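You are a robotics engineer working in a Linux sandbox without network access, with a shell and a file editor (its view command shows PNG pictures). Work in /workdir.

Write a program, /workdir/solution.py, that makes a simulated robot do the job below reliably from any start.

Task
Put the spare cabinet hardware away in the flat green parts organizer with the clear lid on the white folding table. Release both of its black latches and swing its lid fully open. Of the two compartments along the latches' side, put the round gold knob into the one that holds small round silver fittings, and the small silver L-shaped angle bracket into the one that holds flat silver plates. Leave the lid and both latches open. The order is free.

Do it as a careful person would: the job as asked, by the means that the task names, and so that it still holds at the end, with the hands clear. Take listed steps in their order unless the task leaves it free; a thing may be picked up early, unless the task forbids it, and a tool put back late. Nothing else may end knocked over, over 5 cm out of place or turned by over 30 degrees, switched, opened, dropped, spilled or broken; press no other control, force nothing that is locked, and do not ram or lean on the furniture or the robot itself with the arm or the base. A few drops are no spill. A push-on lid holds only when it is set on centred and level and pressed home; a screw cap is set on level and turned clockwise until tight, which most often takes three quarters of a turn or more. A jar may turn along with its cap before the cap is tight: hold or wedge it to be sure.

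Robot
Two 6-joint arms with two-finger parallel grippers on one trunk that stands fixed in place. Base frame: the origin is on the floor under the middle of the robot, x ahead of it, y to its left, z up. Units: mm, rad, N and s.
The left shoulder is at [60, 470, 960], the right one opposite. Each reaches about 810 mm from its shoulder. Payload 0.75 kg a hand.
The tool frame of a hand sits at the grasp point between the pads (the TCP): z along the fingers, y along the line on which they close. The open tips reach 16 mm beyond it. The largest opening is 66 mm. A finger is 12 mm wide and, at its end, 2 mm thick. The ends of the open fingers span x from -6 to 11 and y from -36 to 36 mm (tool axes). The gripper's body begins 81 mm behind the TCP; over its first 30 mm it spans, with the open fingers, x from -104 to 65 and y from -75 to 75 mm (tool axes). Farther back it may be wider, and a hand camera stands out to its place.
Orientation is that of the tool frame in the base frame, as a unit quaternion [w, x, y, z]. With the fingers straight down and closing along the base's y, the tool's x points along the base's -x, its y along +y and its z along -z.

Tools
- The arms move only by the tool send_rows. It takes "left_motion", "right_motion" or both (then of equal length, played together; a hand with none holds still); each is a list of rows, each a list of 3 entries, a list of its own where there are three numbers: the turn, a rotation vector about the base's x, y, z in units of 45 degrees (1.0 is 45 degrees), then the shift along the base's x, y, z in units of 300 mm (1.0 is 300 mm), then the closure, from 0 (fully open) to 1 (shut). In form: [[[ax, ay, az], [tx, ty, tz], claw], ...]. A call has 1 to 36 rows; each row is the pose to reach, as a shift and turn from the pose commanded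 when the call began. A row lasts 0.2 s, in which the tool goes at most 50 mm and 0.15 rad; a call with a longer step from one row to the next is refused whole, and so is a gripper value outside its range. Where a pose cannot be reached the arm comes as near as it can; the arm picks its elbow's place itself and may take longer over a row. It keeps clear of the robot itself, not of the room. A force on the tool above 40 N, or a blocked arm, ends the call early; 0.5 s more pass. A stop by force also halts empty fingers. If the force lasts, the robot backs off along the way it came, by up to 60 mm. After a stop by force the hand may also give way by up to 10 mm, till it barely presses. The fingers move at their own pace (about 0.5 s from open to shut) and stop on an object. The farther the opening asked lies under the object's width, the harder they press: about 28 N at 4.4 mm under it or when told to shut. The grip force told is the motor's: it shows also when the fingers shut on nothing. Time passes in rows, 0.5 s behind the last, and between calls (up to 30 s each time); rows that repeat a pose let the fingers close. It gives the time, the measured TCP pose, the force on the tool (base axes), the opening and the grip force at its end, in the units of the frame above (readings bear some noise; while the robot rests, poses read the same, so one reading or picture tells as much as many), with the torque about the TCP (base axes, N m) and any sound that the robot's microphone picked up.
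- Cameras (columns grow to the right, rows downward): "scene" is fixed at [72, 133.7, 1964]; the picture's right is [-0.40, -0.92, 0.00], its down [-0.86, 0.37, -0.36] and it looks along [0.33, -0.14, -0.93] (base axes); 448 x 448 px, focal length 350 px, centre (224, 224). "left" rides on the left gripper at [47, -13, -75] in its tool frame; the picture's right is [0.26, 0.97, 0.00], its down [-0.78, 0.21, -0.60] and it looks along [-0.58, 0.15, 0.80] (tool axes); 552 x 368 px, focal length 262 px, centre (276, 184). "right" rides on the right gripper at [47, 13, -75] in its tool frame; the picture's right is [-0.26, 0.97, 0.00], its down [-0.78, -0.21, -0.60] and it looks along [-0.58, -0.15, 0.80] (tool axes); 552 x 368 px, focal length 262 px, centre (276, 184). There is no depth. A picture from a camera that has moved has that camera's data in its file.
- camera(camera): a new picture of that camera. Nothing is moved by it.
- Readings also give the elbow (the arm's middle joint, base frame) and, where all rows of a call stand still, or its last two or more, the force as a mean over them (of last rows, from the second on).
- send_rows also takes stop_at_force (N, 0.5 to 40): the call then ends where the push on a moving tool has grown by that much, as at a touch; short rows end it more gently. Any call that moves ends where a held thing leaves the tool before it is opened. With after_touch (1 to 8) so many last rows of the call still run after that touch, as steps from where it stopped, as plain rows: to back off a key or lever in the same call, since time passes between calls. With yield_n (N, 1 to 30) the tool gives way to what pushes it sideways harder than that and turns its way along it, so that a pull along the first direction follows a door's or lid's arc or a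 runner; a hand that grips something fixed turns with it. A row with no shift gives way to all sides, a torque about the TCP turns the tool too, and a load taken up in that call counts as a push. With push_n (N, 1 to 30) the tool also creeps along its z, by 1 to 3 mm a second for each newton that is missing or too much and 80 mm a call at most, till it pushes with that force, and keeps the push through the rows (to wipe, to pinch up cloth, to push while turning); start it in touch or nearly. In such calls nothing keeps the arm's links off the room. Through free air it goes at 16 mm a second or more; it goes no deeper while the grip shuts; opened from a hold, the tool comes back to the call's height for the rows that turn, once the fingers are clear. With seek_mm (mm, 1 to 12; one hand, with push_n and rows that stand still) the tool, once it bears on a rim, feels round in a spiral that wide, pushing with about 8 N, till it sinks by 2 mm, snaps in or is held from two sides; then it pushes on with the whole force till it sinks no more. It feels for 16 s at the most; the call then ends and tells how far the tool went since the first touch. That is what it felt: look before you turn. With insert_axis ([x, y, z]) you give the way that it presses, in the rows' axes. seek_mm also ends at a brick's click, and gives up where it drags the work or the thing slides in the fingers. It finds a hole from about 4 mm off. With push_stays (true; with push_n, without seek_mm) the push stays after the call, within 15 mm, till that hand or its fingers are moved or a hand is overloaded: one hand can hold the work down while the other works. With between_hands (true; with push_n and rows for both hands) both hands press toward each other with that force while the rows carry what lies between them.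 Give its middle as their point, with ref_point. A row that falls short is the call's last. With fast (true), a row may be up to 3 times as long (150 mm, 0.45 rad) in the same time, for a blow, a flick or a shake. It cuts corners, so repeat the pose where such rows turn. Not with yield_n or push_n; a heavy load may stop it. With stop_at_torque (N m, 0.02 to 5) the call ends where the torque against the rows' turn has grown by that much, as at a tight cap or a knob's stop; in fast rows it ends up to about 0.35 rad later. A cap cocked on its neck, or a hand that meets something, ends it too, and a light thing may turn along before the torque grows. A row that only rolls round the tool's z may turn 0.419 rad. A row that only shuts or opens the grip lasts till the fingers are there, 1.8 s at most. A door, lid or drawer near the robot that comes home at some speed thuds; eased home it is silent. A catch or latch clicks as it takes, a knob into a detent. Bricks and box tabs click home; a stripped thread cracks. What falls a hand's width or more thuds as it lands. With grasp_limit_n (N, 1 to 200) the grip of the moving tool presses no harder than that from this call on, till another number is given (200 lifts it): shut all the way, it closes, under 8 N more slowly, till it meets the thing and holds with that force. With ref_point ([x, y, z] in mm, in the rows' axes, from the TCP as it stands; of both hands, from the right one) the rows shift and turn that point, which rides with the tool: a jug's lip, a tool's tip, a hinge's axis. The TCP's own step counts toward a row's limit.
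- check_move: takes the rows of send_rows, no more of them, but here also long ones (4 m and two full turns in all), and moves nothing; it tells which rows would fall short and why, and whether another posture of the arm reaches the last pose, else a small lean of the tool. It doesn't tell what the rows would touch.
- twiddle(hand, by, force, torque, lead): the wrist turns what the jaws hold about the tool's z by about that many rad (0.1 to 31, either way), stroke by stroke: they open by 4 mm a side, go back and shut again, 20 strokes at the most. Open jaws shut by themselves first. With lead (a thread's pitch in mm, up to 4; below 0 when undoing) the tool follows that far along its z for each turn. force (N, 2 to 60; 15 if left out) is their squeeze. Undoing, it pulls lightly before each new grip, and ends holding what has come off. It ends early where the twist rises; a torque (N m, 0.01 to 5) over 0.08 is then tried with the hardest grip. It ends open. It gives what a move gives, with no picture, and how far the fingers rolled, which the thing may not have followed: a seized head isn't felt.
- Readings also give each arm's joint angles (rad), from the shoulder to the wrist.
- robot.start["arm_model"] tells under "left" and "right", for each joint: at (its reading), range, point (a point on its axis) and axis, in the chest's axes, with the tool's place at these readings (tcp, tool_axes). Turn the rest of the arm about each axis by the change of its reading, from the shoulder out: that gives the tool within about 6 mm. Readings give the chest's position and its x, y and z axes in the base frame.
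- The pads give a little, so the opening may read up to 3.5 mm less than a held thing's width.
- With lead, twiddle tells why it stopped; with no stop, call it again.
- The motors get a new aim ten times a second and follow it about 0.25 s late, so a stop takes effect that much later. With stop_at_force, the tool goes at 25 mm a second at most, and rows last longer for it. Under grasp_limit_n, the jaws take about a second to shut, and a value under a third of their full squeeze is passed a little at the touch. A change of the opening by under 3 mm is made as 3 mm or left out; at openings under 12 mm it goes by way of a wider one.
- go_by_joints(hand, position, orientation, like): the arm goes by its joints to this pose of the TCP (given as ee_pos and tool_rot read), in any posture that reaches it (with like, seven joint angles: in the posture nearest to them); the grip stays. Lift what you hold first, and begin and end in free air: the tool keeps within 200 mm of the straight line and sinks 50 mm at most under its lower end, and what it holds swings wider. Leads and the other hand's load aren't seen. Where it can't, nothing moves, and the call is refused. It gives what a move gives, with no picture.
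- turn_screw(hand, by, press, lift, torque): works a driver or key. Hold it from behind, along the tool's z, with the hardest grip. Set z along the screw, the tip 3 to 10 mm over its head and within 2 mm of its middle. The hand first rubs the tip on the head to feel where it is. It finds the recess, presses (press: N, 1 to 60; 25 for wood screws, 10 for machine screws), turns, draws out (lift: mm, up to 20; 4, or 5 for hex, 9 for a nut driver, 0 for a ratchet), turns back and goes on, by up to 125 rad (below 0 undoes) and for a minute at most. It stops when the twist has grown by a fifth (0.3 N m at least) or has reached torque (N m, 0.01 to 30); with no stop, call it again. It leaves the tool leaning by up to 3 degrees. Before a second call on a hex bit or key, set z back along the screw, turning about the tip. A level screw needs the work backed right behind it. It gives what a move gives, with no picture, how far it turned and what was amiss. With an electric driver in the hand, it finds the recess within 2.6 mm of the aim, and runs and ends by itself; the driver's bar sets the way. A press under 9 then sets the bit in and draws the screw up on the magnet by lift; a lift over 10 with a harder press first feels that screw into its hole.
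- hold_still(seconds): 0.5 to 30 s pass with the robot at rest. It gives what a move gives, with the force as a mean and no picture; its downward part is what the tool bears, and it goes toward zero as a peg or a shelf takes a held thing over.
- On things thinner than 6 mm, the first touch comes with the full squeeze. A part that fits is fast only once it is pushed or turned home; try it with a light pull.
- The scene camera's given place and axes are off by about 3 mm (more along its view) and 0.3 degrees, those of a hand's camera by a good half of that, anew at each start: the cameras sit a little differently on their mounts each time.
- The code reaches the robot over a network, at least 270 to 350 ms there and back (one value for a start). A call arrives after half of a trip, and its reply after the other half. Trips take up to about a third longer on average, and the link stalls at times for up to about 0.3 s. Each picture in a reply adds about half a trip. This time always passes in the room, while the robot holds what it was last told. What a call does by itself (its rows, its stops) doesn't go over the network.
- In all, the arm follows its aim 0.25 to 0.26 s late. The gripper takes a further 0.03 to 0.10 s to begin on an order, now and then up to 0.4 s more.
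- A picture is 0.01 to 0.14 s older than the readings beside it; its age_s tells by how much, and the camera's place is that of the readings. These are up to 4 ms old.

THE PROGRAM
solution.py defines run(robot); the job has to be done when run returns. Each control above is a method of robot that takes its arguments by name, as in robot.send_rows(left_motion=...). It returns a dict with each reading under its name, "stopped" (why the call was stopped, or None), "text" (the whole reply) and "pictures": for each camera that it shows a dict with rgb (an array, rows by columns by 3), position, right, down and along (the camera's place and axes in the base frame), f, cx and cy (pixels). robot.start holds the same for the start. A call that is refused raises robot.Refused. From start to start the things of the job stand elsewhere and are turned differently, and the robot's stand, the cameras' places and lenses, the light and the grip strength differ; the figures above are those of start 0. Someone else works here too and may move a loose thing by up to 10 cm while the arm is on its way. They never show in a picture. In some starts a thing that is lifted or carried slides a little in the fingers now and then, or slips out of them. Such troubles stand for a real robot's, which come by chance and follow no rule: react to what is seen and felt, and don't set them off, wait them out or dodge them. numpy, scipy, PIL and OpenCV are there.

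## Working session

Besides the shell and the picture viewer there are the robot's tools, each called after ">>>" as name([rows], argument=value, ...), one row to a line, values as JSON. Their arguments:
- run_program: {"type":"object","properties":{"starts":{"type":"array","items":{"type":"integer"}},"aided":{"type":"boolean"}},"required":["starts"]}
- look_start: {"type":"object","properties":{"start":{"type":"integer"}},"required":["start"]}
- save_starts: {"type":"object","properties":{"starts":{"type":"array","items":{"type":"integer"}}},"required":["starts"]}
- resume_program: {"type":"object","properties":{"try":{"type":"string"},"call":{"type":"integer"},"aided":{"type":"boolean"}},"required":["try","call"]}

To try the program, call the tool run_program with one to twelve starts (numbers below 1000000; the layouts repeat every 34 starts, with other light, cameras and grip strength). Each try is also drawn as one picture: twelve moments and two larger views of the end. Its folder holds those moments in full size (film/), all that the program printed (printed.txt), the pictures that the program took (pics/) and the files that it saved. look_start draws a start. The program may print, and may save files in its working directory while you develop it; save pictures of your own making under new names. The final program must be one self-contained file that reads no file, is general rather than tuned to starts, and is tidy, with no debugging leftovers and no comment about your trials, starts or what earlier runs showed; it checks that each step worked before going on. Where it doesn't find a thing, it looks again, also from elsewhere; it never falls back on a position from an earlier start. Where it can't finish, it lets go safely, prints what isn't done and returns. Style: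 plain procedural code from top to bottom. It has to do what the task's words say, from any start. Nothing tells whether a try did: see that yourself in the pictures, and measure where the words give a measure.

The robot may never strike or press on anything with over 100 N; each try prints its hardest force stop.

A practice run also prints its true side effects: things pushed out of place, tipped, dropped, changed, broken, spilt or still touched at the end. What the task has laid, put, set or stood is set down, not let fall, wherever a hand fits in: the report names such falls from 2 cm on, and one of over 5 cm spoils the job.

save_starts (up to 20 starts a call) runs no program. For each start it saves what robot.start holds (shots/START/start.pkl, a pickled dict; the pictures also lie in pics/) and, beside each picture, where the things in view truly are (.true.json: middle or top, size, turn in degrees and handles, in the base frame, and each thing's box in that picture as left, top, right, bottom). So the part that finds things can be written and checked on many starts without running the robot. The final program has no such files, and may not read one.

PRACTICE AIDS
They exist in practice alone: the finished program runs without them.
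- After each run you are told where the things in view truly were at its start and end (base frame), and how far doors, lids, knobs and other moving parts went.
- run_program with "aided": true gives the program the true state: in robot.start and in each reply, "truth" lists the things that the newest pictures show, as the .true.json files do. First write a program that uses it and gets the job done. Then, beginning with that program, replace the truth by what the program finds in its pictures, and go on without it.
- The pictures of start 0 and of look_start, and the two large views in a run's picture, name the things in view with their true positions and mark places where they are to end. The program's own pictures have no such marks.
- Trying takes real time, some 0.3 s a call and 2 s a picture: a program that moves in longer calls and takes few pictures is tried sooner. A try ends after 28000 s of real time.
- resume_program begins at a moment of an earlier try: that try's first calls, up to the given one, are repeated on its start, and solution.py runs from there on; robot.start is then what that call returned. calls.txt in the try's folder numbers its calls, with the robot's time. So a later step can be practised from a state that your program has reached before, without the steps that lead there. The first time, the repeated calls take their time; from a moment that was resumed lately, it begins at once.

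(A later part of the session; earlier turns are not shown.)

```bash
cd /workdir; sed -n 325,355p src/1_core.py; sed -n 1,34p src/2_see.py; cat src/3_plan.py src/4_act.py src/5_look.py
```

```text
    cost[i, j] = path_cost(hand, nodes[i], nodes[j]) + 20 + 15 * (44 - need[i] - need[j])
    while True:
        following, way = dijkstra(cost, False, 1, True)[1], [0]
        if following[0] < 0:
            return None
        while way[-1] != 1:
            way.append(following[way[-1]])
        legs = np.sort([way[:-1], way[1:]], 0)
        for a, b in legs.T[~clear[tuple(legs)]]:
            gap = path_gap(hand, nodes[a], nodes[b], opening, boxes, int(12 * apart[a, b]) + 4)
            clear[a, b] = gap > min(need[a], need[b])
            cost[a, b] *= clear[a, b]
        if clear[tuple(legs)].all():
            return nodes[way]


def route(hand, goal, opening, boxes):
    """Joint angles of a short way to the goal that keeps clear of the boxes and the other arm."""
    if not np.isfinite(goal).all():
        raise Trouble(f"the {hand} arm can't reach its goal")
    ends, random = np.array([joints(hand), goal]), np.random.default_rng(0)
    for count, spread, least in ((0, 0, 26), (250, 0.9, 26), (350, 1.8, 26), (500, 2.5, 26), (500, 1.5, 16), (700, 3, 16)):
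        via = ends[0] + np.clip(random.uniform(-0.3, 1.3, (4 * count + 1, 1)), 0, 1) * (ends[1] - ends[0])
        via += random.normal(size=via.shape) * random.uniform(0, spread, (len(via), 1)) * [.3, .4, .4, .3, .4, .3]
        via = np.vstack([PARKED[hand], via[within_limits(via)]])
        via = via[path_gap(hand, via, via, opening, boxes, 1) > least][:count]
        way = shortest_way(hand, np.vstack([ends, via]), 8, opening, boxes)
        if way is not None:
            return shortest_way(hand, np.vstack([ends, way[1:-1]]), len(way), opening, boxes)
    dump('route', hand=hand, goal=goal, opening=opening, boxes=boxes)
    raise Trouble(f"the {hand} arm has no clear way")


# ---------------------------------------------------------------- pictures

def mount(hand):
    """Place and axes of a hand's camera in its tool frame."""
    picture = now.robot.start["pictures"][hand]
    p = np.array(now.robot.start[hand + "_ee_pos"])
    R = Rotation.from_quat(np.roll(now.robot.start[hand + "_tool_rot"], -1)).as_matrix()
    return R.T @ (picture["position"] - p), R.T @ camera_axes(picture)


def camera_axes(picture):
    return Rotation.from_matrix(np.column_stack([picture[k] for k in ("right", "down", "along")])).as_matrix()


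def view_of(camera, picture):
    """A picture with its camera, the pixels that no arm covers, and its tints against the white table."""
    arms = {hand: body(hand, joints(hand), width(hand)) for hand in HANDS}
    if camera == "scene":
        eye, axes = np.array(picture["position"]), camera_axes(picture)
    else:
        (p, R), (place, axes) = pose(camera), mount(camera)
        eye, axes = p + R @ place, R @ axes
        arms[camera] = arms[camera][0][:FINGERS], arms[camera][1][:FINGERS] - 8
    logs = np.log(picture["rgb"].astype(np.float32) + 20)
    view = SimpleNamespace(eye=eye, axes=axes, f=picture["f"], size=np.array(logs.shape[1::-1]),
                           centre=np.array([picture["cx"], picture["cy"]]) - 0.5, close=camera != "scene")
    pixels = np.stack(np.meshgrid(*(np.arange(1.5, n, 4) for n in view.size)), -1)
    centres, radii = (np.concatenate(part) for part in zip(*arms.values()))
    along = rays(view, pixels) @ (centres - eye).T
    clear = ~np.any((norm(centres - eye) ** 2 - along ** 2 < (radii + 10) ** 2) & (along > 0), -1)
    view.clear = cv2.resize(clear.astype(np.float32), view.size.tolist())
    on_table = clear & np.all(np.abs(on_level(view, pixels, TABLE)[..., :2] - [480, 0]) < [200, 500], -1)


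# ---------------------------------------------------------------- the organizer and its neighbours

LID_TOP, RIM, FLOOR = 975.0, 951.2, 884.0
LID_HINGE, LATCH_HINGE = np.array([-161.0, 0, 954]), np.array([157.7, 0, 925])
LATCH_V, LATCH_LIP = 65.0, 144.5


def at(u, v, z):
    """Base coordinates of points given in the organizer's frame."""
    return now.origin + np.stack(np.broadcast_arrays(u, v, z), -1) @ now.axes.T


def lid_is_shut():
    return now.lid < 12


def lid_frame(angle):
    """Origin and axes that carry the shut lid's coordinates to where it is at this angle."""
    R = turn(-Y, np.radians(angle))
    return at(*(LID_HINGE - R @ LID_HINGE)), now.axes @ R


def lid_boxes(angle):
    frame = lid_frame(angle)
    return [box(*frame, [-163, -120, 953], [156, 120, LID_TOP], 4), box(*frame, [153, -30, 959.7], [169.6, 30, 962.5])]


def case_boxes():
    return [box(now.origin, now.axes, [-166, -121, TABLE], [153, 121, RIM])]


def wall_boxes():
    """The open case's four outer walls and its two dividers."""
    sides = [([-166, -121], [-150, 121]), ([146, -121], [153, 121]), ([-166, -121], [153, -111]),
             ([-166, 111], [153, 121]), ([-6, -121], [3, 121]), ([-166, -3], [153, 3])]
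    return [box(now.origin, now.axes, low + [TABLE], high + [RIM]) for low, high in sides]


def latch_frame(side, angle):
    """Origin and axes of a latch at this angle; shut, they are the organizer's own but for v."""
    R = turn(Y, np.radians(angle))
    return at(*(LATCH_HINGE - R @ LATCH_HINGE + side * LATCH_V * Y)), now.axes @ R


def latch_boxes(side, angle):
    frame = latch_frame(side, angle)
    return [box(*frame, [156, -19.8, 922], [160.3, 19.8, 978]), box(*frame, [LATCH_LIP, -19.8, 975], [160.3, 19.8, 978]),
            box(*frame, [160.3, -13.6, 972.8], [171.3, 13.6, 978])]


def organizer_model(latch=None, lid=None):
    """The parts and divider lines by which the organizer is known in pictures."""
    latch = now.latch if latch is None else latch
    parts = [(BLACK, shape) for side in latch for shape in latch_boxes(side, latch[side])]
    parts += [(TAB, lid_boxes(now.lid if lid is None else lid)[1]),
              (CASE, box(now.origin, now.axes, [-155.4, -116.8, TABLE], [151.5, 116.8, RIM]))]
    return parts, [(at(-135, 0, 946), at(135, 0, 946)), (at(-1.7, -105, 946), at(-1.7, 105, 946))]


def frame_of(spot):
    return np.array([spot[0], spot[1], 0]), turn(Z, spot[3])


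def neighbour_boxes(litter=0):
    """The table, with a layer of small things as thick as `litter`, and the tall things on it.

    The crowded back corners, behind the driver and the cup, are kept out of as a whole.
    """
    found = [box(np.zeros(3), np.eye(3), [now.edge - 10, -2000, TABLE - 200], [2000, 2000, TABLE + litter])]
    if now.driver is not None:
        frame = frame_of(now.driver)
        found += [box(*frame, [-67, -32, 1038], [92, 32, 1103], 24), box(*frame, [92, -6, 1064], [144, 6, 1078]),
                  box(*frame, [-54, -40, TABLE], [64, 40, 940]), box(*frame, [-32, -21, 925], [36, 21, 1060], 12),
                  box(frame[0], np.eye(3), [126, -400, TABLE], [500, -140, 1135], 20)]
    if now.cup is not None:
        found += [box(*frame_of(now.cup), [-64, -64, TABLE], [64, 64, 992]),
                  box(frame_of(now.cup)[0], np.eye(3), [262, -5, TABLE], [560, 250, 1060], 20)]
    return found


def organizer_boxes():
    return case_boxes() + latch_boxes(-1, now.latch[-1]) + latch_boxes(1, now.latch[1]) + lid_boxes(now.lid)


def obstacles(level):
    """What is in the way of fingers that reach down to the table, the case's floor or the shut lid."""
    own = {TABLE: organizer_boxes(), FLOOR: wall_boxes() + organizer_boxes()[1:], LID_TOP: []}
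    return own[level] + neighbour_boxes()[1:]


def all_boxes():
    """What a travelling arm keeps clear of; an open lid may have sunk back a little."""
    return neighbour_boxes() + organizer_boxes() + (lid_boxes(now.lid - 5) if now.lid > 80 else [])


def strain(q):
    """Cost of a posture: a nearly straight arm reads large false forces."""
    return 40 * np.maximum(0.85 - q[..., 2], 0)


def on_tip(point, R):
    """Tool position that puts the lowest corner of the shut fingertips at a point."""
    sink = 4.5 * np.abs(R[..., 2, 0]) + 2 * np.abs(R[..., 2, 1])
    return point - apply(R, TIP) + sink[..., None] * Z


def plan_of(hand, cost, p, R, **more):
    """A plan whose tool poses are kept in the organizer's frame, so that they follow it."""
    return SimpleNamespace(hand=hand, cost=cost, p=(p - now.origin) @ now.axes, R=now.axes.T @ R, **more)


def path_of(plan, shift=0 * Z):
    return solve(plan.hand, at(*(plan.p + shift).T), now.axes @ plan.R, 1)


def supposing(question, **state):
    """The answer to a question about a state other than the present one."""
    kept = {name: getattr(now, name) for name in state}
    vars(now).update(state)
    try:
        return question()
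    finally:
        vars(now).update(kept)


def first_that(cost, test, size=60, most=3000):
    """Index of the cheapest candidate that passes a test, which takes indices in batches."""
    order = np.argsort(cost)[:min(most, np.isfinite(cost).sum())]
    for i in range(0, len(order), size):
        passed = order[i:i + size][test(order[i:i + size])]
        if len(passed):
            return passed[0]
    return None


def best_of(plans):
    return min((plan for plan in plans if plan is not None), key=lambda plan: plan.cost, default=None)


def travel(hand, goal, claw=None):
    """Take the arm through free air to joint angles, unless it loses its load on the way.

    Where it is stopped, it goes back, and then gives everything a wider berth.
    """
    loaded = now.loaded[hand]
    for berth in (0, 15, 30):
        anchor(hand)
        opening = width(hand) if claw is None else max(width(hand), 66 * (1 - claw))
        way = route(hand, goal, opening, grown(all_boxes(), berth))
        path = np.concatenate([way[:1]] + [np.linspace(a, b, 4)[1:] for a, b in zip(way, way[1:])])
        if follow(hand, path[1:], claw) or loaded is not now.loaded[hand]:
            return
        tell(hand, 'travel stopped')
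        anchor(hand)
        follow(hand, path[max(np.argmin(norm(path - joints(hand))) - 1, 0)::-1][:2])
    raise Trouble(f"the {hand} arm is stopped on its way")


def reach(hand, p, R=None, claw=None, step=25.0, exact=False, **options):
    """Move the tool in a straight line."""
    path = straight(hand, p, R, step)
    if not len(path):
        return False
    arrived = follow(hand, path, claw, **options)
    if arrived and exact:
        settle(hand, path[-1])
    return arrived


def rise(hand, height):
    """Lift the tool off what it touches; after a push its command lies deep."""
    level = pose(hand)[0][2] + height
    for _ in range(3):
        lack = level - pose(hand)[0][2]
        if lack <= 0.4 * height:
            break
        nudge(hand, (lack + 10) * Z)
    anchor(hand)


def plan_view(hand, target, distance, near, toward=-Z, extra=None):
    """Joint angles, close to `near`, from which the hand's camera sees a point above its fingers."""
    place, axes = mount(hand)
    ray = axes @ unit([0, -0.36, 1])
    R = attitudes(80, 10, 18)
    sight = apply(R, ray)
    q = solve(hand, target - distance * sight - apply(R, place), R)
    cost = np.degrees(np.arccos(np.clip(sight @ toward, -1, 1))) ** 2 / 40 + 12 * norm(q - near) + strain(q)
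    if extra is not None:
        cost = cost + extra(R)
    cost[np.isnan(cost)] = np.inf
    line = target - np.linspace(45, distance, 12)[:, None] * sight[:, None]
    k = first_that(cost, lambda i: (room_gap(hand, q[i], 66, all_boxes()) > 28)
                   & (arm_gap(hand, q[i], 66, other_arm(hand)) > 40) & (box_gap(line[i], all_boxes()).min(1) > 8))
    return None if k is None else q[k]


def park(hand):
    """Take the arm out of the scene camera's way."""
    if norm(joints(hand) - PARKED[hand]) > 0.15:
        travel(hand, PARKED[hand])


def shift_organizer(x, y, yaw):
    now.origin, now.axes = now.origin + [x, y, 0], turn(Z, yaw) @ now.axes


def organizer_motions(pivot):
    return np.array([[0, 0, 0, *X], [0, 0, 0, *Y], [*Z, *np.cross(Z, pivot - now.origin)]])


def fit_from_above(view, doubt):
    """Edge support, origin and axes of the organizer in a scene picture; its pose is known to `doubt` mm."""
    spread, pivot = doubt * np.array([1, 1, 0.005]), at(0, 0, RIM)
    motions = np.vstack([spread[:, None] * organizer_motions(pivot), [0, 0, 0, *(4 * unit(pivot - view.eye))]])
    shares, quality = align(view, organizer_model(), pivot, motions)
    note('above', quality, shares)
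    x, y, yaw = shares[:3] * spread
    return quality, now.origin + [x, y, 0], turn(Z, yaw) @ now.axes


def adopt(fits, least):
    """Take the best of some fits as the organizer's pose, if it is good enough."""
    quality, origin, axes = max(fits, key=lambda fit: fit[0])
    if quality > least:
        now.origin, now.axes = origin, axes
    return quality > least


def sight_from_above(view, doubt, least):
    """Correct the organizer's pose by a scene picture, searching wider while the fit is poor."""
    fits = []
    for spread in (doubt, 20, 45):
        fits.append(fit_from_above(view, spread))
        if fits[-1][0] > 0.7:
            break
    return adopt(fits, least)


def sight(hand, doubt, models=None):
    """Correct the arm's error, and the organizer's pose, by the hand's camera. Returns the view, or None."""
    picture = now.robot.camera(camera=hand)["pictures"][hand]
    (p, R), (shifted, turned) = pose(hand), true_pose(hand, joints(hand) + 1e-4 * np.eye(6))
    arm = np.array([.004, .004, .004, .012, .012, .012, 1.5, 1.5, 1.5])
    if not now.calibrated[hand]:
        arm = np.array([.01, .01, .01, .04, .04, .04, 6, 6, 4])
    spread = np.concatenate([arm, doubt * np.array([1, 1, 0.005])])
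    motions = np.vstack([np.hstack([rotvec(turned @ R.T), shifted - p]) / -1e-4, -np.eye(6)[3:], organizer_motions(p)])
    view = view_of(hand, picture)
    fits = [align(view, model, p, spread[:, None] * motions) for model in models or [organizer_model()]]
    shares, quality = max(fits, key=lambda fit: fit[1])
    note('sight', hand, [f[1] for f in fits], shares)
    if quality < 0.54:
        return None
    change = shares * spread
    now.bias[hand], now.offset[hand] = now.bias[hand] + change[:6], now.offset[hand] + change[6:9]
    now.calibrated[hand] = True
    shift_organizer(*change[9:])
    return view_of(hand, picture)


def latch_angle(view, side, expected):
    """How far a latch is open, by its edges and by whether its hook still covers the shut lid."""
    hook = at(*grid(np.arange(146, 153.0), side * LATCH_V + np.arange(-15, 16.0), [LID_TOP + 2]))
    hook = hook[in_sight(view, hook)]
    if len(hook) < 30:
        return None
    angles, values = np.arange(60, -1, -5.0), []
    if lid_is_shut():
        lid_like = view.light + 5 * cv2.GaussianBlur(view.green, (0, 0), 1)
        lid = np.median(sample(lid_like, project(view, hook - 16 * now.axes[:, 0])))
        covered = np.mean(sample(lid_like, project(view, hook)) < lid - 0.38) > 0.55
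        angles = angles[(angles <= 10) == covered]
    case = [(CASE, shape) for shape in case_boxes() + lid_boxes(now.lid)[:1]]
    shifts = at(*grid(np.arange(-2, 2.1, 0.8), np.arange(-3, 3.1, 0.75), [0])) - now.origin
    for angle in angles:
        marks = outline(view, [(BLACK, shape) for shape in latch_boxes(side, angle)] + case)
        marks = SimpleNamespace(**{name: value[marks.kind == BLACK] for name, value in vars(marks).items()})
        values.append(support(view, marks, marks.points + shifts[:, None]).max() if len(marks.kind) > 8 else -1)
    note('angles', side, np.round(values, 2).tolist())
    return angles[np.argmax(values - 0.005 * np.abs(angles - expected))]


def off_organizer(points):
    return box_gap(points * [1, 1, 0] + [0, 0, 900], case_boxes()) > 5


def find_organizer(view):
    """Find the shut organizer anywhere in a scene picture."""
    spot, area = locate([view], ORGANIZER, lambda points: points[..., 0] > 0, 12, 1)
    fits = [supposing(lambda: fit_from_above(view, 10), origin=origin, axes=axes, lid=0)
            for origin, axes in (frame_of(spot), frame_of(spot + [0, 0, 0, np.pi]))]
    note('organizer', area, [f[0] for f in fits])
    return area > 15000 and adopt(fits, 0.5)


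def track(doubt):
    """Find the organizer again from above, after it may have moved by `doubt` mm."""
    for hand in HANDS:
        park(hand)
    for _ in range(2):
        view = look("scene")
        if sight_from_above(view, doubt, 0.48):
            return view
        if find_organizer(view):
            now.lid = now.lid if lid_angle(view, np.arange(3.0)) is None else 0
            return view
    raise Trouble("the organizer isn't found")


def survey(view, beside):
    """Find the table's near edge and the tall things on it."""
    x, y = np.meshgrid(np.arange(150, 450, 2.0), np.arange(-400, 400, 5.0))
    points = np.stack([x, y, 0 * x + TABLE], -1)
    seen = in_sight(view, points)
    white = (sample(tint(view, "white"), project(view, points)) * seen).sum(0) / (seen.sum(0) + 1)
    now.edge = x[0, np.argmax(white > 0.5 * np.median(white[-40:]))]
    spot, area = locate([view], DRIVER, off_organizer, 12, 3)
    now.driver = spot if area > 1000 else None
    spot, area = locate([view, beside], CUP, off_organizer, 3, 3)
    now.cup = spot if area > 2500 else None
```

```bash
cd /workdir; cat src/8_carry.py src/9b_main.py
```

```text
# ---------------------------------------------------------------- the knob and the bracket

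def loose_things():
    """The two things to put away, how they are pinched, and the ways in which they may lie."""
    knob = SimpleNamespace(name="knob", ways=24, width=31, opening=56, rest=6, side=1, lies=[
        SimpleNamespace(shape=KNOB, turns=1, scatter=0, low=[-13, -13, 0], high=[13, 13, 27], grip=[0, 0, 23])])
    bracket = SimpleNamespace(name="bracket", ways=2, width=2, opening=28, rest=12, side=-1, lies=[
        SimpleNamespace(shape=BRACKET, turns=12, scatter=0, low=[-20, -15, 0], high=[20, 15, 40], grip=[-19, 0, 27]),
        SimpleNamespace(shape=TIPPED, turns=1200, scatter=28, low=[-20, -20, 0], high=[20, 20, 30], grip=[-19, 7, 24])])
    for thing in (knob, bracket):
        thing.spot, thing.lie, thing.levels, thing.seen_elsewhere = None, thing.lies[0], [TABLE], False
    return [knob, bracket]


def thing_box(thing):
    return box(thing.spot[:3], turn(Z, thing.spot[3]), thing.lie.low, thing.lie.high)


def other_things(thing):
    return [thing_box(other) for other in now.things if other is not thing and other.spot is not None]


def standing(thing, spot):
    """The thing as it would be at another spot."""
    return SimpleNamespace(**{**vars(thing), "spot": spot})


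def corners_of(thing):
    return placed(block(thing.lie.low, thing.lie.high), thing.spot)


def spot_in(view, thing, radius):
    """Look for a thing in a picture, within a radius of where it was. Returns whether it is found.

    Only a close view tells whether it has tipped over.
    """
    centre = now.origin if thing.spot is None else thing.spot[:3]

    def search(lie, level):
        def allowed(points):
            near = norm(points[..., :2] - centre[:2]) < radius
            return near & (points[..., 0] > now.edge - 15) & (off_organizer(points) == (level == TABLE))

        return locate([view], lie.shape, allowed, lie.turns, 8, level, lie.scatter)

    for lie in thing.lies if view.close else [thing.lie]:
        spot, area = max((search(lie, level) for level in thing.levels), key=lambda found: found[1])
        note('spot', thing.name, spot, area, 'tipped' * bool(lie.scatter))
        dump_spot(view, thing, radius)
        if area > 170:
            thing.spot = spot if lie.turns > 1 or thing.spot is None else np.append(spot[:3], thing.spot[3])
            thing.lie, thing.levels = lie, [spot[2]]
            return True
    return False


def peer(thing, place, distance, radius):
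    """Look for a thing with a hand's camera from above a place. Returns whether it is found."""
    hand = "left" if place[1] > -60 else "right"
    take_turn(hand)
    goal = plan_view(hand, place, distance, joints(hand))
    if goal is None:
        return False
    travel(hand, goal, 0)
    return spot_in(look(hand), thing, radius)


def find(thing, view):
    """Find a thing in a scene picture, or else by sweeping the table round its place with the hands' cameras."""
    if spot_in(view, thing, 350 if thing.spot is None else 130):
        return
    centre = now.origin + TABLE * Z if thing.spot is None else thing.spot[:3]
    places = np.stack(grid([now.edge + 70, now.edge + 230], centre[1] + np.arange(-320, 321, 160), [TABLE]), -1)
    places = sorted(places, key=lambda place: norm(place - centre))
    for k, place in enumerate(places if thing.spot is None else [centre] * 2 + places):
        if peer(thing, place, 230 + 60 * (k % 2), 400):
            return
    raise Trouble(f"the {thing.name} isn't found")


def plan_grasp(hand, thing, tilt, others):
    """A way to come down on a thing with the fingers leaning by `tilt` about the line on which they close."""
    heading, lean = grid(np.arange(thing.ways) * 2 * np.pi / thing.ways, [0, -12, 12])
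    R = tool_axes(thing.spot[3] + heading, np.radians(tilt)) @ turn(X, np.radians(lean))
    back, tall, up = -R[:, :, 2], obstacles(thing.spot[2]), (105 if thing.spot[2] == FLOOR else 55) * Z
    if box_gap(np.linspace(corners_of(thing), corners_of(thing) + up, 6)[1:], tall).min() < 3:
        return None
    p = placed(thing.lie.grip, thing.spot) + np.stack([50 * back + up - 30 * Z, 40 * back, 0 * back, 0 * back + up], 1)
    q = solve(hand, p, R[:, None])
    cost = strain(q).max(1) + np.abs(q[:, 0, 5]) + 3 * np.abs(q[:, 0, 3]) + 8 * np.maximum(q[:, 0, 4] - 1.7, 0)
    k = np.flatnonzero(continuous(q))
    gap = np.minimum(room_gap(hand, q[k], thing.opening, tall + others).min(1) - 4,
                     room_gap(hand, q[k], thing.opening, neighbour_boxes(35) + organizer_boxes(), FINGERS).min(1) - 6)
    if not np.any(gap > 0):
        return None
    cost[k] += np.where(gap > 0, np.maximum(14 - gap, 0), np.inf) + 0.7 * np.abs(lean[k])
    k = k[np.argmin(cost[k])]
    return SimpleNamespace(cost=cost[k], hand=hand, p=p[k], R=R[k])


def plan_release(grasp, thing, goal, others):
    """A way to set a grasped thing down upright on one of a goal's places."""
    hand, boxes = grasp.hand, obstacles(goal.level) + others
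    corners = corners_of(thing) - thing.spot[:3]
    k, yaw = grid(range(len(goal.places)), np.radians(np.arange(0, 360, 15)))
    spin, places = turn(Z, yaw), goal.places[k]
    R = spin @ grasp.R
    back = np.array([45, 20, 0])[:, None] * (Z - R[:, None, :, 2])
    p = (places + apply(spin, placed(thing.lie.grip, thing.spot) - thing.spot[:3]))[:, None] + back
    q = solve(hand, p, R[:, None])
    cost = goal.dislike[k] + strain(q).max(1) + np.abs(q[:, 0, 5]) + 3 * np.abs(q[:, 0, 3])
    cost[~continuous(q)] = np.inf
    held = (places[:, None] + corners @ inverse(spin))[:, None] + back[:, :, None]

    def clear(i):
        return ((room_gap(hand, q[i], thing.width + 14, boxes).min(1) > 7) & (box_gap(held[i], boxes).min((1, 2)) > 9)
                & (room_gap(hand, q[i], thing.width + 14, neighbour_boxes(35) + organizer_boxes(), FINGERS).min(1) > 7))

    k = first_that(cost, clear)
    return None if k is None else plan_of(hand, cost[k], p[k], R[k], spot=np.array([*places[k, :2], goal.level, thing.spot[3] + yaw[k]]))


def plan_carry(thing, goal, others):
    """The cheapest pair of a grasp and a release."""
    best = None
    for tilt in sorted(range(-48, 49, 8), key=abs):
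        for hand in HANDS:
            cost = 0.012 * tilt ** 2
            grasp = plan_grasp(hand, thing, tilt, others) if best is None or cost < best.cost else None
            release = grasp and plan_release(grasp, thing, goal, others)
            if release:
                cost += grasp.cost + release.cost
                best = best_of([best, SimpleNamespace(cost=cost, hand=hand, grasp=grasp, release=release, tilt=tilt)])
    return best


def compartment(thing):
    """The goal of setting a thing into its compartment."""
    u, v, drop = grid([-24, 0, 24], [-14, 0, 14], [0, 10, 24])
    return SimpleNamespace(places=at(74.5 + u, 57 * thing.side + v, FLOOR + thing.rest + drop), level=FLOOR,
                           dislike=0.2 * np.hypot(u, v) + 0.08 * drop ** 2 + 0.03 * np.abs(u * v))


def in_compartment(thing):
    return np.all(np.abs((thing.spot[:3] - at(74.5, 57 * thing.side, FLOOR)) @ now.axes) < [74, 56, 1])


def lid_top():
    """The goal of setting a thing on the shut lid, where both hands get at it."""
    places = at(*grid(np.arange(-120, 101, 30), np.arange(-84, 85, 28), [LID_TOP]))
    dislike = np.max([norm(places - SHOULDER[hand]) for hand in HANDS], 0) / 3
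    return SimpleNamespace(places=places, level=LID_TOP, dislike=dislike - dislike.min())


def table_place(place):
    return SimpleNamespace(places=place[None], level=TABLE, dislike=np.zeros(1))


def pick(thing, grasp):
    """Close in on a thing by the hand's camera, pinch it and lift it. Returns whether it is in the hand."""
    hand, planned, lie = grasp.hand, thing.spot, thing.lie

    def path():
        spin = turn(Z, thing.spot[3] - planned[3])
        return solve(hand, (grasp.p - planned[:3]) @ spin.T + thing.spot[:3], spin @ grasp.R, 1)

    travel(hand, path()[0], 1 - thing.opening / 66)
    if not spot_in(look(hand), thing, 110) and not thing.seen_elsewhere:
        find(thing, track(4))
        thing.seen_elsewhere = peer(thing, thing.spot[:3], 230, 30) or norm(thing.spot[:3] - planned[:3]) < 14
        return False
    for step in (1, 2):
        shifted = norm(thing.spot[:3] - planned[:3]) > 14 or np.cos(thing.spot[3] - planned[3]) < 0.93
        if shifted or thing.lie is not lie or np.isnan(path()).any():
            return False
        if step == 2:
            settle(hand, path()[1])
        follow(hand, np.linspace(joints(hand), path()[step], 3)[1:])
        settle(hand, path()[step], 2.5)
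        if step == 1:
            spot_in(look(hand), thing, 25)
    tell(hand, 'at thing')
    grip(hand, 0)
    tell(hand, 'gripped')
    now.loaded[hand], thing.seen_elsewhere, thing.taken_from = thing, False, path()[3]
    if holds(hand):
        follow(hand, path()[3:])
    if holds(hand):
        return True
    note('NOT HELD', bool(now.loaded[hand]))
    lost(thing, hand)
    grip(hand, thing.opening)
    rise(hand, grasp.p[3, 2] + 10 - pose(hand)[0][2])
    find(thing, track(4))
    return False


def holds(hand):
    """Whether a hand still has its load: empty fingers shut all the way."""
    return bool(now.loaded[hand]) and width(hand) > 0.4


def lost(thing, hand):
    """A thing has left the hand: it lies somewhere below."""
    thing.spot = np.array([*pose(hand)[0][:2], TABLE, thing.spot[3]])
    thing.levels, now.loaded[hand] = [TABLE, LID_TOP if lid_is_shut() else FLOOR], None
    note('LOST', thing.name, pose(hand)[0])


def put(thing, release):
    """Take the held thing to its place and let go of it there. Returns whether it is seen to lie there."""
    hand, done = release.hand, 0
    travel(hand, path_of(release)[0])
    if holds(hand) and release.spot[2] > TABLE:
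        sight(hand, 2)
    path = path_of(release)
    while holds(hand) and done < len(path):
        if follow(hand, path[done, None]):
            settle(hand, path[done], 2.5)
        done += 1
    arrived, now.loaded[hand] = holds(hand), None
    tell(hand, 'put')
    if arrived:
        grip(hand, max(thing.width, width(hand)) + 14)
        thing.spot, thing.levels = release.spot, [release.spot[2]]
    else:
        lost(thing, hand)
    anchor(hand)
    if done > 1:
        follow(hand, path[done - 2::-1])
    spy(hand)
    if not arrived:
        find(thing, track(4))
    elif not spot_in(look(hand), thing, 50) and not spot_in(track(4), thing, 50):
        print(f"The {thing.name} isn't seen where it was set down.")
    return arrived


def carry(thing, goal_of):
    """Take a thing to a goal. Returns False if no hand can."""
    for _ in range(8):
        plan = plan_carry(thing, goal_of(), other_things(thing))
        if plan is None:
            return False
        note('carry', thing.name, plan.hand, plan.cost, plan.tilt, plan.release.spot)
        take_turn(plan.hand)
        if pick(thing, plan.grasp) and put(thing, plan.release):
            return True
    raise Trouble(f"the {thing.name} can't be picked up")


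# ---------------------------------------------------------------- the job

def seen_floor(view, side):
    """Points just over a front compartment's floor that a picture shows past the walls."""
    points = at(*grid(np.arange(20, 131, 2.0), side * np.arange(16, 99, 2.0), [FLOOR + 8]))
    rim = (on_level(view, project(view, points), RIM) - at(74.5, 57 * side, RIM)) @ now.axes
    return points[in_sight(view, points) & np.all(np.abs(rim[:, :2]) < [71, 54], -1)]


def tell_compartments(view):
    """The plates cover much more of their compartment's floor with silver than the round fittings do."""
    silver = {}
    for side in (-1, 1):
        shine = sample(view.light - 3 * view.green, project(view, seen_floor(view, side)))
        silver[side] = np.percentile(shine, 78) - np.percentile(shine, 45) if len(shine) > 300 else 0
    knob, bracket = now.things
    bracket.side = max(silver, key=silver.get)
    knob.side = -bracket.side
    note('silver', silver[-1], silver[1])


def put_away(thing):
    for _ in range(4):
        carried = carry(thing, lambda: compartment(thing))
        if in_compartment(thing):
            now.things = [other for other in now.things if other is not thing]
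            return
        if not carried:
            back_off(thing)
    raise Trouble(f"no hand can bring the {thing.name} to its compartment")


def check_latches():
    """Push open again any latch that a hand or a thing has brushed."""
    view = track(4)
    for side in now.latch:
        angle = latch_angle(view, side, now.latch[side])
        note('check latch', side, angle)
        if angle is not None and angle < 45:
            now.latch[side] = angle
    for side in now.latch:
        plan = best_of(plan_spread(hand, side) for hand in HANDS) if now.latch[side] < 45 else None
        if plan is not None:
            take_turn(plan.hand)
            see_latch(plan, side, 50)
        if now.latch[side] < 45:
            open_latch(side)


def out_of_place(margin=0):
    shift, yaw = offset_to(*(now.home or (now.origin, now.axes)))
    return bool(norm(shift) > 44 - margin or abs(yaw) > 26 - margin)


def set_back():
    """Slide the organizer back toward where it stood, if it has got too far from there."""
    def costs():
        yield from standing_costs()
        shift, yaw = offset_to(*now.home)
        yield 10 * max(norm(shift) - 34, 0) + 10 * max(abs(yaw) - 20, 0) + abs(offset_to(*present)[1])

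    for _ in range(2):
        if now.home is not None:
            track(6)
            note('home', offset_to(*now.home)[0] @ now.axes, offset_to(*now.home)[1])
        if not out_of_place():
            return
        present = now.origin, now.axes
        slide(*best_pose(costs), lambda: not out_of_place(3) and lid_gap(now.lid) > 5)


def check_lid():
    """Sliding the organizer may have let its lid sink back."""
    angle = see_lid(12) or see_lid(FULLY_OPEN)
    now.lid = now.lid if angle is None else min(angle, FULLY_OPEN)
    if now.lid < OPEN_ENOUGH:
        raise Trouble("the lid hasn't stayed open")


def get_bearings():
    """Find the organizer and what stands round it, and keep its pose as its home."""
    view = look("scene")
    if not find_organizer(view):
        for hand in HANDS:
            follow(hand, PARKED[hand][None])
        raise Trouble("the organizer isn't found")
    survey(view, now.beside)
    now.home = now.origin, now.axes


def do_job():
    """Do whatever is left of the job."""
    if now.home is None:
        get_bearings()
    if len(now.things) == 2:
        tell_compartments(track(4))
    if lid_is_shut() and min(now.latch.values()) < 30:
        make_room()
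        for side in (1, -1):
            if now.latch[side] < 30:
                open_latch(side)
    if now.lid < OPEN_ENOUGH:
        make_room()
        open_lid()
    view = track(4)
    if len(now.things) == 2:
        tell_compartments(view)
    for thing in now.things:
        find(thing, view)
    for thing in sorted(now.things, key=lambda thing: delivery_cost(thing, other_things(thing), {})):
        put_away(thing)
    check_latches()
    set_back()
    check_lid()
    track(4)


def let_go(hand):
    """Set down whatever a hand holds, if it can where it took it; open the fingers and lift them clear."""
    thing = now.loaded[hand]
    if thing:
        with suppress(Trouble):
            travel(hand, thing.taken_from)
        nudge(hand, (TABLE - pose(hand)[0][2]) * Z, stop_at_force=15)
        lost(thing, hand)
    nudge(hand, rows=3, claw=max(1 - (width(hand) + 16) / 66, 0))
    rise(hand, max(1040 - pose(hand)[0][2], 0))


def left_undone():
    left = [f"the {thing.name} isn't put away" for thing in now.things]
    left += ["a latch isn't open" for angle in now.latch.values() if angle < 35]
    left += ["the lid isn't fully open"] * bool(now.lid < OPEN_ENOUGH)
    return left + ["the organizer isn't back in its place"] * out_of_place()


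def set_up(robot):
    now.robot, now.reading = robot, robot.start
    now.offset, now.bias = ({hand: np.zeros(size) for hand in HANDS} for size in (3, 6))
    now.adrift, now.calibrated, now.loaded = (dict.fromkeys(HANDS, value) for value in (False, False, None))
    now.aim, now.claw = {hand: joints(hand) for hand in HANDS}, dict.fromkeys(HANDS, 0.0)
    now.latch, now.lid, now.things, now.table_views = {-1: 0.0, 1: 0.0}, 0.0, loose_things(), {}
    now.origin, now.axes, now.home, now.firmness = 0 * Z, np.eye(3), None, 1.0
    now.beside = view_of("left", robot.start["pictures"]["left"])


def run(robot):
    set_up(robot)
    dev_start(robot)
    for step in [do_job] * 4 + [set_back] * 2:
        try:
            step()
            break
        except (Trouble, ValueError, robot.Refused) as trouble:
            say(f"Setback: {trouble}.")
            dev_trace()
            for hand in HANDS:
                with suppress(robot.Refused):
                    let_go(hand)
    for what in left_undone():
        say(f"Not done: {what}.")
    dev_end()
```

```bash
cd /workdir; cat src/9a_room.py; cat dev/e26.py
```

```text
# ---------------------------------------------------------------- making room

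GYRATION = 125.0
OPEN = dict(lid=FULLY_OPEN, latch={-1: 60, 1: 60})


def offset_to(origin, axes):
    """Shift, and turn in degrees, from the organizer's pose to another one."""
    return origin - now.origin, np.degrees(rotvec(axes @ now.axes.T)[2])


def shifted_by(shift, spin):
    """The organizer's pose after a shift and a turn in rad."""
    return dict(origin=now.origin + shift, axes=turn(Z, spin) @ now.axes)


def case_gap():
    """Clearance between the case, with its latches, and the tall things."""
    case = at(*grid(np.arange(-166, 175, 17), np.arange(-121, 122, 22), [900, 960]))
    latches = at(*grid([174 + 0.55 * max(now.latch.values())], np.arange(-85, 86, 17), [945]))
    return box_gap(np.vstack([case, latches]), neighbour_boxes()[1:]).min()


def lid_gap(angle):
    lid = np.stack(grid(np.arange(-160, 170, 12), np.arange(-120, 121, 12), [LID_TOP]), -1)
    return box_gap(on_lid(lid, [angle]), neighbour_boxes()[1:]).min()


def gap_after(shift, spin):
    return supposing(lambda: min(case_gap(), lid_gap(now.lid)), **shifted_by(shift, spin))


def next_leg(shift, yaw):
    """The first leg of a slide: where the straight way is tight, the turn is made at a place with more room."""
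    goal = np.array([shift[0], shift[1], GYRATION * np.radians(yaw)])
    need = min(gap_after(shift, np.radians(yaw)), 8 if lid_is_shut() else 20) - 2
    places = [distance * turn(Z, heading) @ X for distance, heading in zip(*grid([25, 45, 65, 85], np.arange(12) * np.pi / 6))]

    def cost(way):
        legs = list(zip([0 * Z] + way, way))
        poses = np.concatenate([np.linspace(a, b, int(norm(b - a) / 14) + 2)[1:] for a, b in legs])
        tight = sum(max(need - gap_after(p * [1, 1, 0], p[2] / GYRATION), 0) for p in poses)
        overhang = now.edge + 70 - now.origin[0] - poses[:, 0].min()
        return sum(10 + 0.15 * norm(b - a) for a, b in legs) + 1.5 * tight + 2 * max(overhang, 0)

    ways = [[goal], [goal * Z, goal]] + [[place, place + goal * Z, goal] for place in places]
    leg = min(ways, key=cost)[0]
    leg /= max(1, abs(np.degrees(leg[2] / GYRATION)) / 25, norm(leg[:2]) / 70)
    note('leg', leg @ now.axes)
    return leg * [1, 1, 0], leg[2] / GYRATION


def plan_drag(hand, origin, axes):
    """A point by which a hand can draw the organizer toward a pose.

    Under fingertips on the shut lid it swings round like a trailer. Pinched by a divider, it can also be
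    turned with the hand, as far as the grip is firm.
    """
    shut, (shift, yaw) = lid_is_shut(), offset_to(origin, axes)
    if shut:
        u, v, z = grid(np.arange(-125, 126, 25), np.arange(-90, 91, 30), [LID_TOP])
        R = attitudes(40, 10, 8)
        i, k = grid(range(len(u)), range(len(R)))
        R = R[k]
    else:
        u, v, z = np.array([[u, 0, 926] for u in (-90, -65, -35, 35, 75, 115)] + [[-2, v, 926] for v in (-82, -35, 35, 82)]).T
        i, tilt, sense = grid(range(len(u)), np.radians(np.arange(-40, 41, 10)), [0, np.pi])
        R = tool_axes(rotvec(now.axes)[2] + sense + np.pi / 2 * (v[i] == 0), tilt)
    start = at(u, v, z)
    way, arm = origin + np.stack([u, v, z], -1) @ axes.T - start, start - at(0, 0, z)
    spin = np.cross(arm, way)[:, 2] / (GYRATION ** 2 + norm(arm) ** 2)
    forced = (0 if shut else now.firmness) * (np.radians(yaw) - spin)
    spin, twist = spin + forced, (not shut) * (spin + forced)
    slide = way + arm - apply(turn(Z, spin), arm)
    cost = np.hypot(norm(slide - shift), GYRATION * (spin - np.radians(yaw))) + 0.2 * GYRATION * np.abs(forced)
    cost -= 0.03 * (arm * unit(way + 1e-6)).sum(-1)
    for share in (0.5, 1):
        cost += [1.5 * max(8 - gap_after(share * a, share * b), 0) for a, b in zip(slide, spin)]
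    cost[np.minimum(start, start + way)[:, 0] < now.edge + 15] = np.inf
    R = turn(Z, twist[:, None] * [0, 0, 1, 1])[i] @ R[:, None]
    p = on_tip(np.stack([start + 55 * Z, start, start + way, start + way + 55 * Z], 1)[i], R)
    q = solve(hand, p, R)
    cost = cost[i] + 0.004 * tilt_of(R[:, 0]) ** 2 + strain(q).max(1) + np.abs(q[:, 0, 5] - joints(hand)[5])
    cost[~continuous(q)] = np.inf

    def clear(j):
        centres, radii = body(hand, q[j], 30)
        # At the end of the way, the organizer and its lid have moved along.
        centres[:, 2:] = now.origin + (centres[:, 2:] - now.origin - slide[i[j], None, None]) @ turn(Z, spin[i[j], None])
        return ((room_gap(hand, q[j], 30, neighbour_boxes()).min(1) > 18)
                & ((box_gap(centres, organizer_boxes()) - radii)[..., FINGERS:].min((1, 2)) > 12))

    k = first_that(cost, clear)
    if k is not None:
        return plan_of(hand, cost[k], p[k], R[k], way=p[k, 2] - p[k, 1], twist=twist[i[k]], slide=slide[i[k]], spin=spin[i[k]])


def plan_leg(shift, spin):
    """The drag that gains most for its cost: over a whole leg of a slide, or over a part of it."""
    best = None
    for share in (1, 0.6, 0.3):
        if best is None or best.cost > 15 / share:
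            plan = best_of(plan_drag(hand, **shifted_by(share * shift, share * spin)) for hand in HANDS)
            if plan is not None:
                plan.cost = (plan.cost + 10) / share
            best = best_of([best, plan])
    return best


def drag(plan):
    """Press on the lid, or pinch a divider, and move the hand until it has gone the planned way."""
    hand, shut = plan.hand, lid_is_shut()
    options = pressing(9) if shut else {}
    travel(hand, path_of(plan)[0], 1 if shut else 1 - 30 / 66)
    follow(hand, path_of(plan, 4 * Z)[1:2])
    nudge(hand, rows=6, claw=1, **options)
    goal, attitude = pose(hand)[0] + plan.way, turn(Z, plan.twist) @ pose(hand)[1]
    tell(hand, 'drag')
    for _ in range(4):
        way = (goal - pose(hand)[0]) * [1, 1, 0]
        twist = 0 if shut else rotvec(attitude @ pose(hand)[1].T)[2]
        size = norm(way) + GYRATION * abs(twist)
        if size < 3 or width(hand) > 5.5 or not nudge(hand, way, twist * Z, int(size / 8) + 2, **options):
            break
    tell(hand, 'dragged')
    if width(hand) > 5.5:
        now.firmness = 0.3
    if not shut:
        nudge(hand, rows=2, claw=1 - 30 / 66)
    shift_organizer(*plan.slide[:2], plan.spin)
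    rise(hand, 55)
    if not shut:
        sight_from_above(look("scene"), 8, 0.6)


def slide(origin, axes, far_enough=lambda: False):
    """Slide the organizer over the table to a pose, in moderate steps."""
    shift, yaw = offset_to(origin, axes)
    for _ in range(5 + int(abs(yaw) / 15 + norm(shift) / 50)):
        note('slide left', shift @ now.axes, yaw)
        if norm(shift) < 5 and abs(yaw) < 2.5 or far_enough():
            return
        plan = plan_leg(*next_leg(shift, yaw))
        if plan is None:
            return
        take_turn(plan.hand)
        drag(plan)
        track(8)
        spy('scene')
        shift, yaw = offset_to(origin, axes)


def cost_of(plans):
    plan = best_of(plans)
    return np.inf if plan is None else plan.cost


def standing_costs():
    """Costs of the organizer's pose as such: near the tall things, the table's edge, or far from its home."""
    gap = case_gap()
    yield np.inf if gap < 4 else max(14 - gap, 0)
    gap = lid_gap(FULLY_OPEN)
    yield 1.2 * max(22 - gap, 0) + 6 * max(8 - gap, 0)
    yield 3 * max(now.edge + 75 - now.origin[0], 0)
    shift, yaw = offset_to(*now.home)
    yield 0.5 * max(norm(shift) - 30, 0) + max(abs(yaw) - 15, 0)


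def release_cost(thing, hand):
    """Least cost for a hand of setting a thing into its compartment, wherever it may come from."""
    best = np.inf
    for tilt in (0, 16, -16, 32, -32, 40, -40):
        if 0.012 * tilt ** 2 < best:
            grasp = SimpleNamespace(hand=hand, R=tool_axes(thing.spot[3], np.radians(tilt)))
            best = min(best, 0.012 * tilt ** 2 + cost_of([plan_release(grasp, thing, compartment(thing), [])]))
    return best


def working_costs():
    """Costs of the steps that are left, with the organizer where it stands."""
    yield from standing_costs()
    for side in now.latch:
        if now.latch[side] < 45:
            yield 2 * max(now.edge - 12 - at(130, side * LATCH_V, 0)[0], 0)
            yield cost_of(plan_spread(hand, side) for hand in HANDS)
    if lid_is_shut():
        yield cost_of(plan_lift(hand) for hand in HANDS)
    for thing in now.things:
        yield supposing(lambda: min(release_cost(thing, hand) + 25 * (norm(thing.spot[:3] - SHOULDER[hand]) > 640)
                                    for hand in HANDS), **OPEN)
    if now.lid < FULLY_OPEN - 3:
        yield supposing(lambda: 0.2 * cost_of(plan_swing(hand) for hand in HANDS), lid=max(now.lid, 20))


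def best_pose(costs):
    """The pose near its home at which some costs, and that of sliding the organizer there, are least."""
    def total(origin, axes, bound):
        shift, yaw = offset_to(origin, axes)
        value = 12 * (origin is not now.origin) + 0.12 * norm(shift) + 0.4 * abs(yaw)

        def add_up(value=value):
            for cost in costs():
                value += cost
                if value >= bound:
                    break
            return value

        return value if value >= bound else supposing(add_up, origin=origin, axes=axes)

    best = total(now.origin, now.axes, np.inf), now.origin, now.axes
    rounds = [(grid([0, 22, 38, 56], np.arange(0, 360, 45), [0, -14, 14, -28, 28]), now.home),
              (grid([40, 68], np.arange(0, 360, 45), [-42, 42, -56, 56]), now.home),
              (grid([0, 9], np.arange(0, 360, 60), [0, -6, 6]), None)]
    for moves, centre in rounds:
        origin, axes = centre or best[1:]
        for distance, heading, yaw in sorted(zip(*moves), key=lambda move: abs(move[2])):
            if distance or not heading:
                trial = origin + distance * turn(Z, np.radians(heading)) @ axes[:, 0], turn(Z, np.radians(yaw)) @ axes
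                best = min(best, (total(*trial, best[0]), *trial), key=lambda found: found[0])
    note('best pose', best[0], (best[1] - now.home[0]) @ now.home[1], np.degrees(rotvec(best[2] @ now.home[1].T)[2]))
    return best[1:]


def table_views(hand):
    """Close views of the table on a hand's own side; they are taken once."""
    if hand not in now.table_views:
        now.table_views[hand] = []
        take_turn(hand)
        for x in (120, 250):
            goal = plan_view(hand, np.array([now.edge + x, SHOULDER[hand][1], TABLE]), 380, joints(hand),
                             extra=lambda R: 60 * np.abs(apply(R, mount(hand)[1][:, 0])[:, 0]))
            if goal is not None:
                travel(hand, goal, 0)
                now.table_views[hand].append(look(hand))
    return now.table_views[hand]


def bare_places(views):
    """Places on the table, how far from bare it looks round each, and how far away large unknown things are."""
    x, y = np.meshgrid(np.arange(now.edge - 20, now.edge + 480, 3.0), np.arange(-900, 900, 3.0))
    points = np.stack([x, y, 0 * x + TABLE], -1)
    known = grown(organizer_boxes() + neighbour_boxes()[1:], 20)
    disc = cv2.getStructuringElement(cv2.MORPH_ELLIPSE, (19, 19))
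    marked, large = np.full(x.shape, np.nan), np.zeros(x.shape, np.uint8)
    for view in views:
        pixels = project(view, points)
        seen = in_sight(view, points) & np.isinf(ray_depths(view, pixels.reshape(-1, 2), known).min(-1)).reshape(x.shape)
        light, coloured = sample(view.light, pixels), 1 - sample(tint(view, "white"), pixels)
        rough = np.abs(cv2.GaussianBlur(light, (0, 0), 0.7) - cv2.GaussianBlur(light, (0, 0), 4))
        marked = np.where(seen, np.fmax(marked, np.maximum(coloured, np.clip(rough / 0.06 - 0.5, 0, 1))), marked)
        large |= cv2.morphologyEx(np.uint8(seen & (coloured > 0.9) & (x > now.edge + 30)), cv2.MORPH_OPEN, disc)
    marked = cv2.filter2D(np.nan_to_num(marked, nan=1), -1, disc / disc.sum())
    apart = 3 * cv2.distanceTransform(1 - large, cv2.DIST_L2, 3)
    return points[::5, ::5].reshape(-1, 3), marked[::5, ::5].ravel(), apart[::5, ::5].ravel()


def delivery_cost(thing, others, final):
    """Cost of putting a thing away once the organizer is in its final state, which must leave the thing alone."""
    def question():
        if thing.spot[2] > TABLE or box_gap(corners_of(thing), case_boxes()).min() < 14:
            return np.inf
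        return cost_of([plan_carry(thing, compartment(thing), others)])

    return supposing(question, **final)


def better_place(thing, view, final):
    """A bare place on the table from which a thing can be put away, and what it costs."""
    releases = {hand: supposing(lambda: release_cost(thing, hand), **final) for hand in HANDS}
    hands = [hand for hand in HANDS if releases[hand] < min(releases.values()) + 25]
    places, marked, apart = bare_places([view] + [close for hand in hands for close in table_views(hand)])
    dump('place', view=view, thing=thing, final=final)
    others = other_things(thing)
    room = np.minimum(box_gap(places + 70 * Z, organizer_boxes()), box_gap(places + 20 * Z, others) - 10)
    room = np.minimum(room, supposing(lambda: box_gap(places + 70 * Z, organizer_boxes()), **final))
    over = supposing(lambda: box_gap(places + 220 * Z, organizer_boxes() + neighbour_boxes()[1:]), **final)
    cost = (150 * marked + 0.5 * np.maximum(70 - room, 0) + 0.3 * np.maximum(110 - over, 0) + 0.4 * np.maximum(130 - apart, 0)
            + 0.4 * np.maximum(now.edge + 65 - places[:, 0], 0) + 0.03 * norm(places - thing.spot[:3]))
    cost[(marked > 0.2) | (room < 40) | (places[:, 0] < now.edge + 35)] = np.inf
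    least = cost + np.min([releases[hand] + 0.2 * np.maximum(norm(places - SHOULDER[hand]) - 540, 0) for hand in HANDS], 0)
    best = np.inf, None
    for _ in range(16):
        k = np.argmin(least)
        if least[k] >= best[0]:
            break
        yaws = (0, np.pi / 2)[:min(thing.lie.turns, 2)]
        value = cost[k] + min(delivery_cost(standing(thing, np.append(places[k], yaw)), others, final) for yaw in yaws)
        value += 25 * (plan_carry(thing, table_place(places[k]), others) is None)
        best = min(best, (value, places[k]), key=lambda found: found[0])
        least[norm(places - places[k]) < 40] = np.inf
    note('better place', thing.name, *best)
    return best


def back_off(thing):
    """Slide the organizer away from a thing that it keeps the hands from."""
    def costs():
        yield next(standing_costs())
        yield np.inf if box_gap(corners_of(thing), case_boxes()).min() < 10 else 0
        if lid_is_shut():
            yield 2 * cost_of(plan_grasp(hand, thing, tilt, other_things(thing)) for hand in HANDS for tilt in (0, -16, 16))
        else:
            yield from standing_costs()
            yield cost_of([plan_carry(thing, compartment(thing), other_things(thing))])

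    slide(*best_pose(costs))


def clear_away(thing, final):
    """Move a thing that would be in the organizer's way, or out of reach, to a better place."""
    for _ in range(4):
        cost = delivery_cost(thing, other_things(thing), final)
        note('delivery', thing.name, cost)
        if cost < 50:
            return
        value, place = better_place(thing, track(4), final)
        if value >= cost:
            return
        if not carry(thing, lambda: table_place(place)) and (thing.spot[2] > TABLE or not carry(thing, lid_top)):
            back_off(thing)


def make_room():
    """Bring the organizer, and the things beside it, to where the steps that are left can be done."""
    view = track(8)
    for thing in now.things:
        find(thing, view)
    origin, axes = best_pose(working_costs)
    if lid_is_shut():
        for thing in now.things:
            clear_away(thing, dict(origin=origin, axes=axes, **OPEN))
    slide(origin, axes)
_put=put
DROPS={}
def put(thing, release):
    key=int(round(now.home[0][1]/25))%3
    if not DROPS:
        DROPS.update([dict(knob=[(74,-57,0)],bracket=[(74,57,0)]),dict(knob=[(-70,-50,0)],bracket=[(None,None,70)]),dict(knob=[(None,None,60),(0,-57,0)],bracket=[(-70,50,0)])][key]); say('key',key)
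    if release.spot[2]==FLOOR and DROPS[thing.name]:
        u,v,a=DROPS[thing.name].pop(0); hand=release.hand; R=pose(hand)[1]
        p=pose(hand)[0]*[1,1,0]+990*Z if u is None else at(u,v,1005)
        for hd in np.arange(0,6.3,.3):
            R2=turn(turn(Z,hd)@X,np.radians(a))@R if a else turn(Z,hd)@R; q=solve(hand,p,R2)
            if np.isfinite(q).all() and room_gap(hand,q,30,all_boxes())>10 and (not a or abs((R2.T@Z)[0])>.8): break
        else: say('no drop pose'); return _put(thing,release)
        travel(hand,q); grip(hand,50); lost(thing,hand)
        v=track(4); x=truth(now.last_pic,'angle bracket' if thing.name=='bracket' else 'brass cabinet knob')
        say('drop',thing.name,x and ((np.array(x['centre'])-now.origin)@now.axes,x['tilt']))
        find(thing,v); say(' found',(thing.spot[:3]-now.origin)@now.axes)
        return False
    return _put(thing,release)

def dev_start(robot):
    if 'truth' in robot.start: now.true0=true_org(robot.start)
    pickle.dump(robot.start,open('start.pkl','wb'))
    class Wrap:
        def __getattr__(s,k): return getattr(robot,k)
        def camera(s,**k): now.last_pic=robot.camera(**k); return now.last_pic
    now.robot=Wrap(); now.last_pic=robot.start
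def dev_end():
    spy('scene'); say('cpu %.0f t %.0f'%(time.process_time(),now.reading['t']))
_run=run
def run(robot):
    try: _run(robot)
    except Exception:
        import traceback; say(traceback.format_exc())
```

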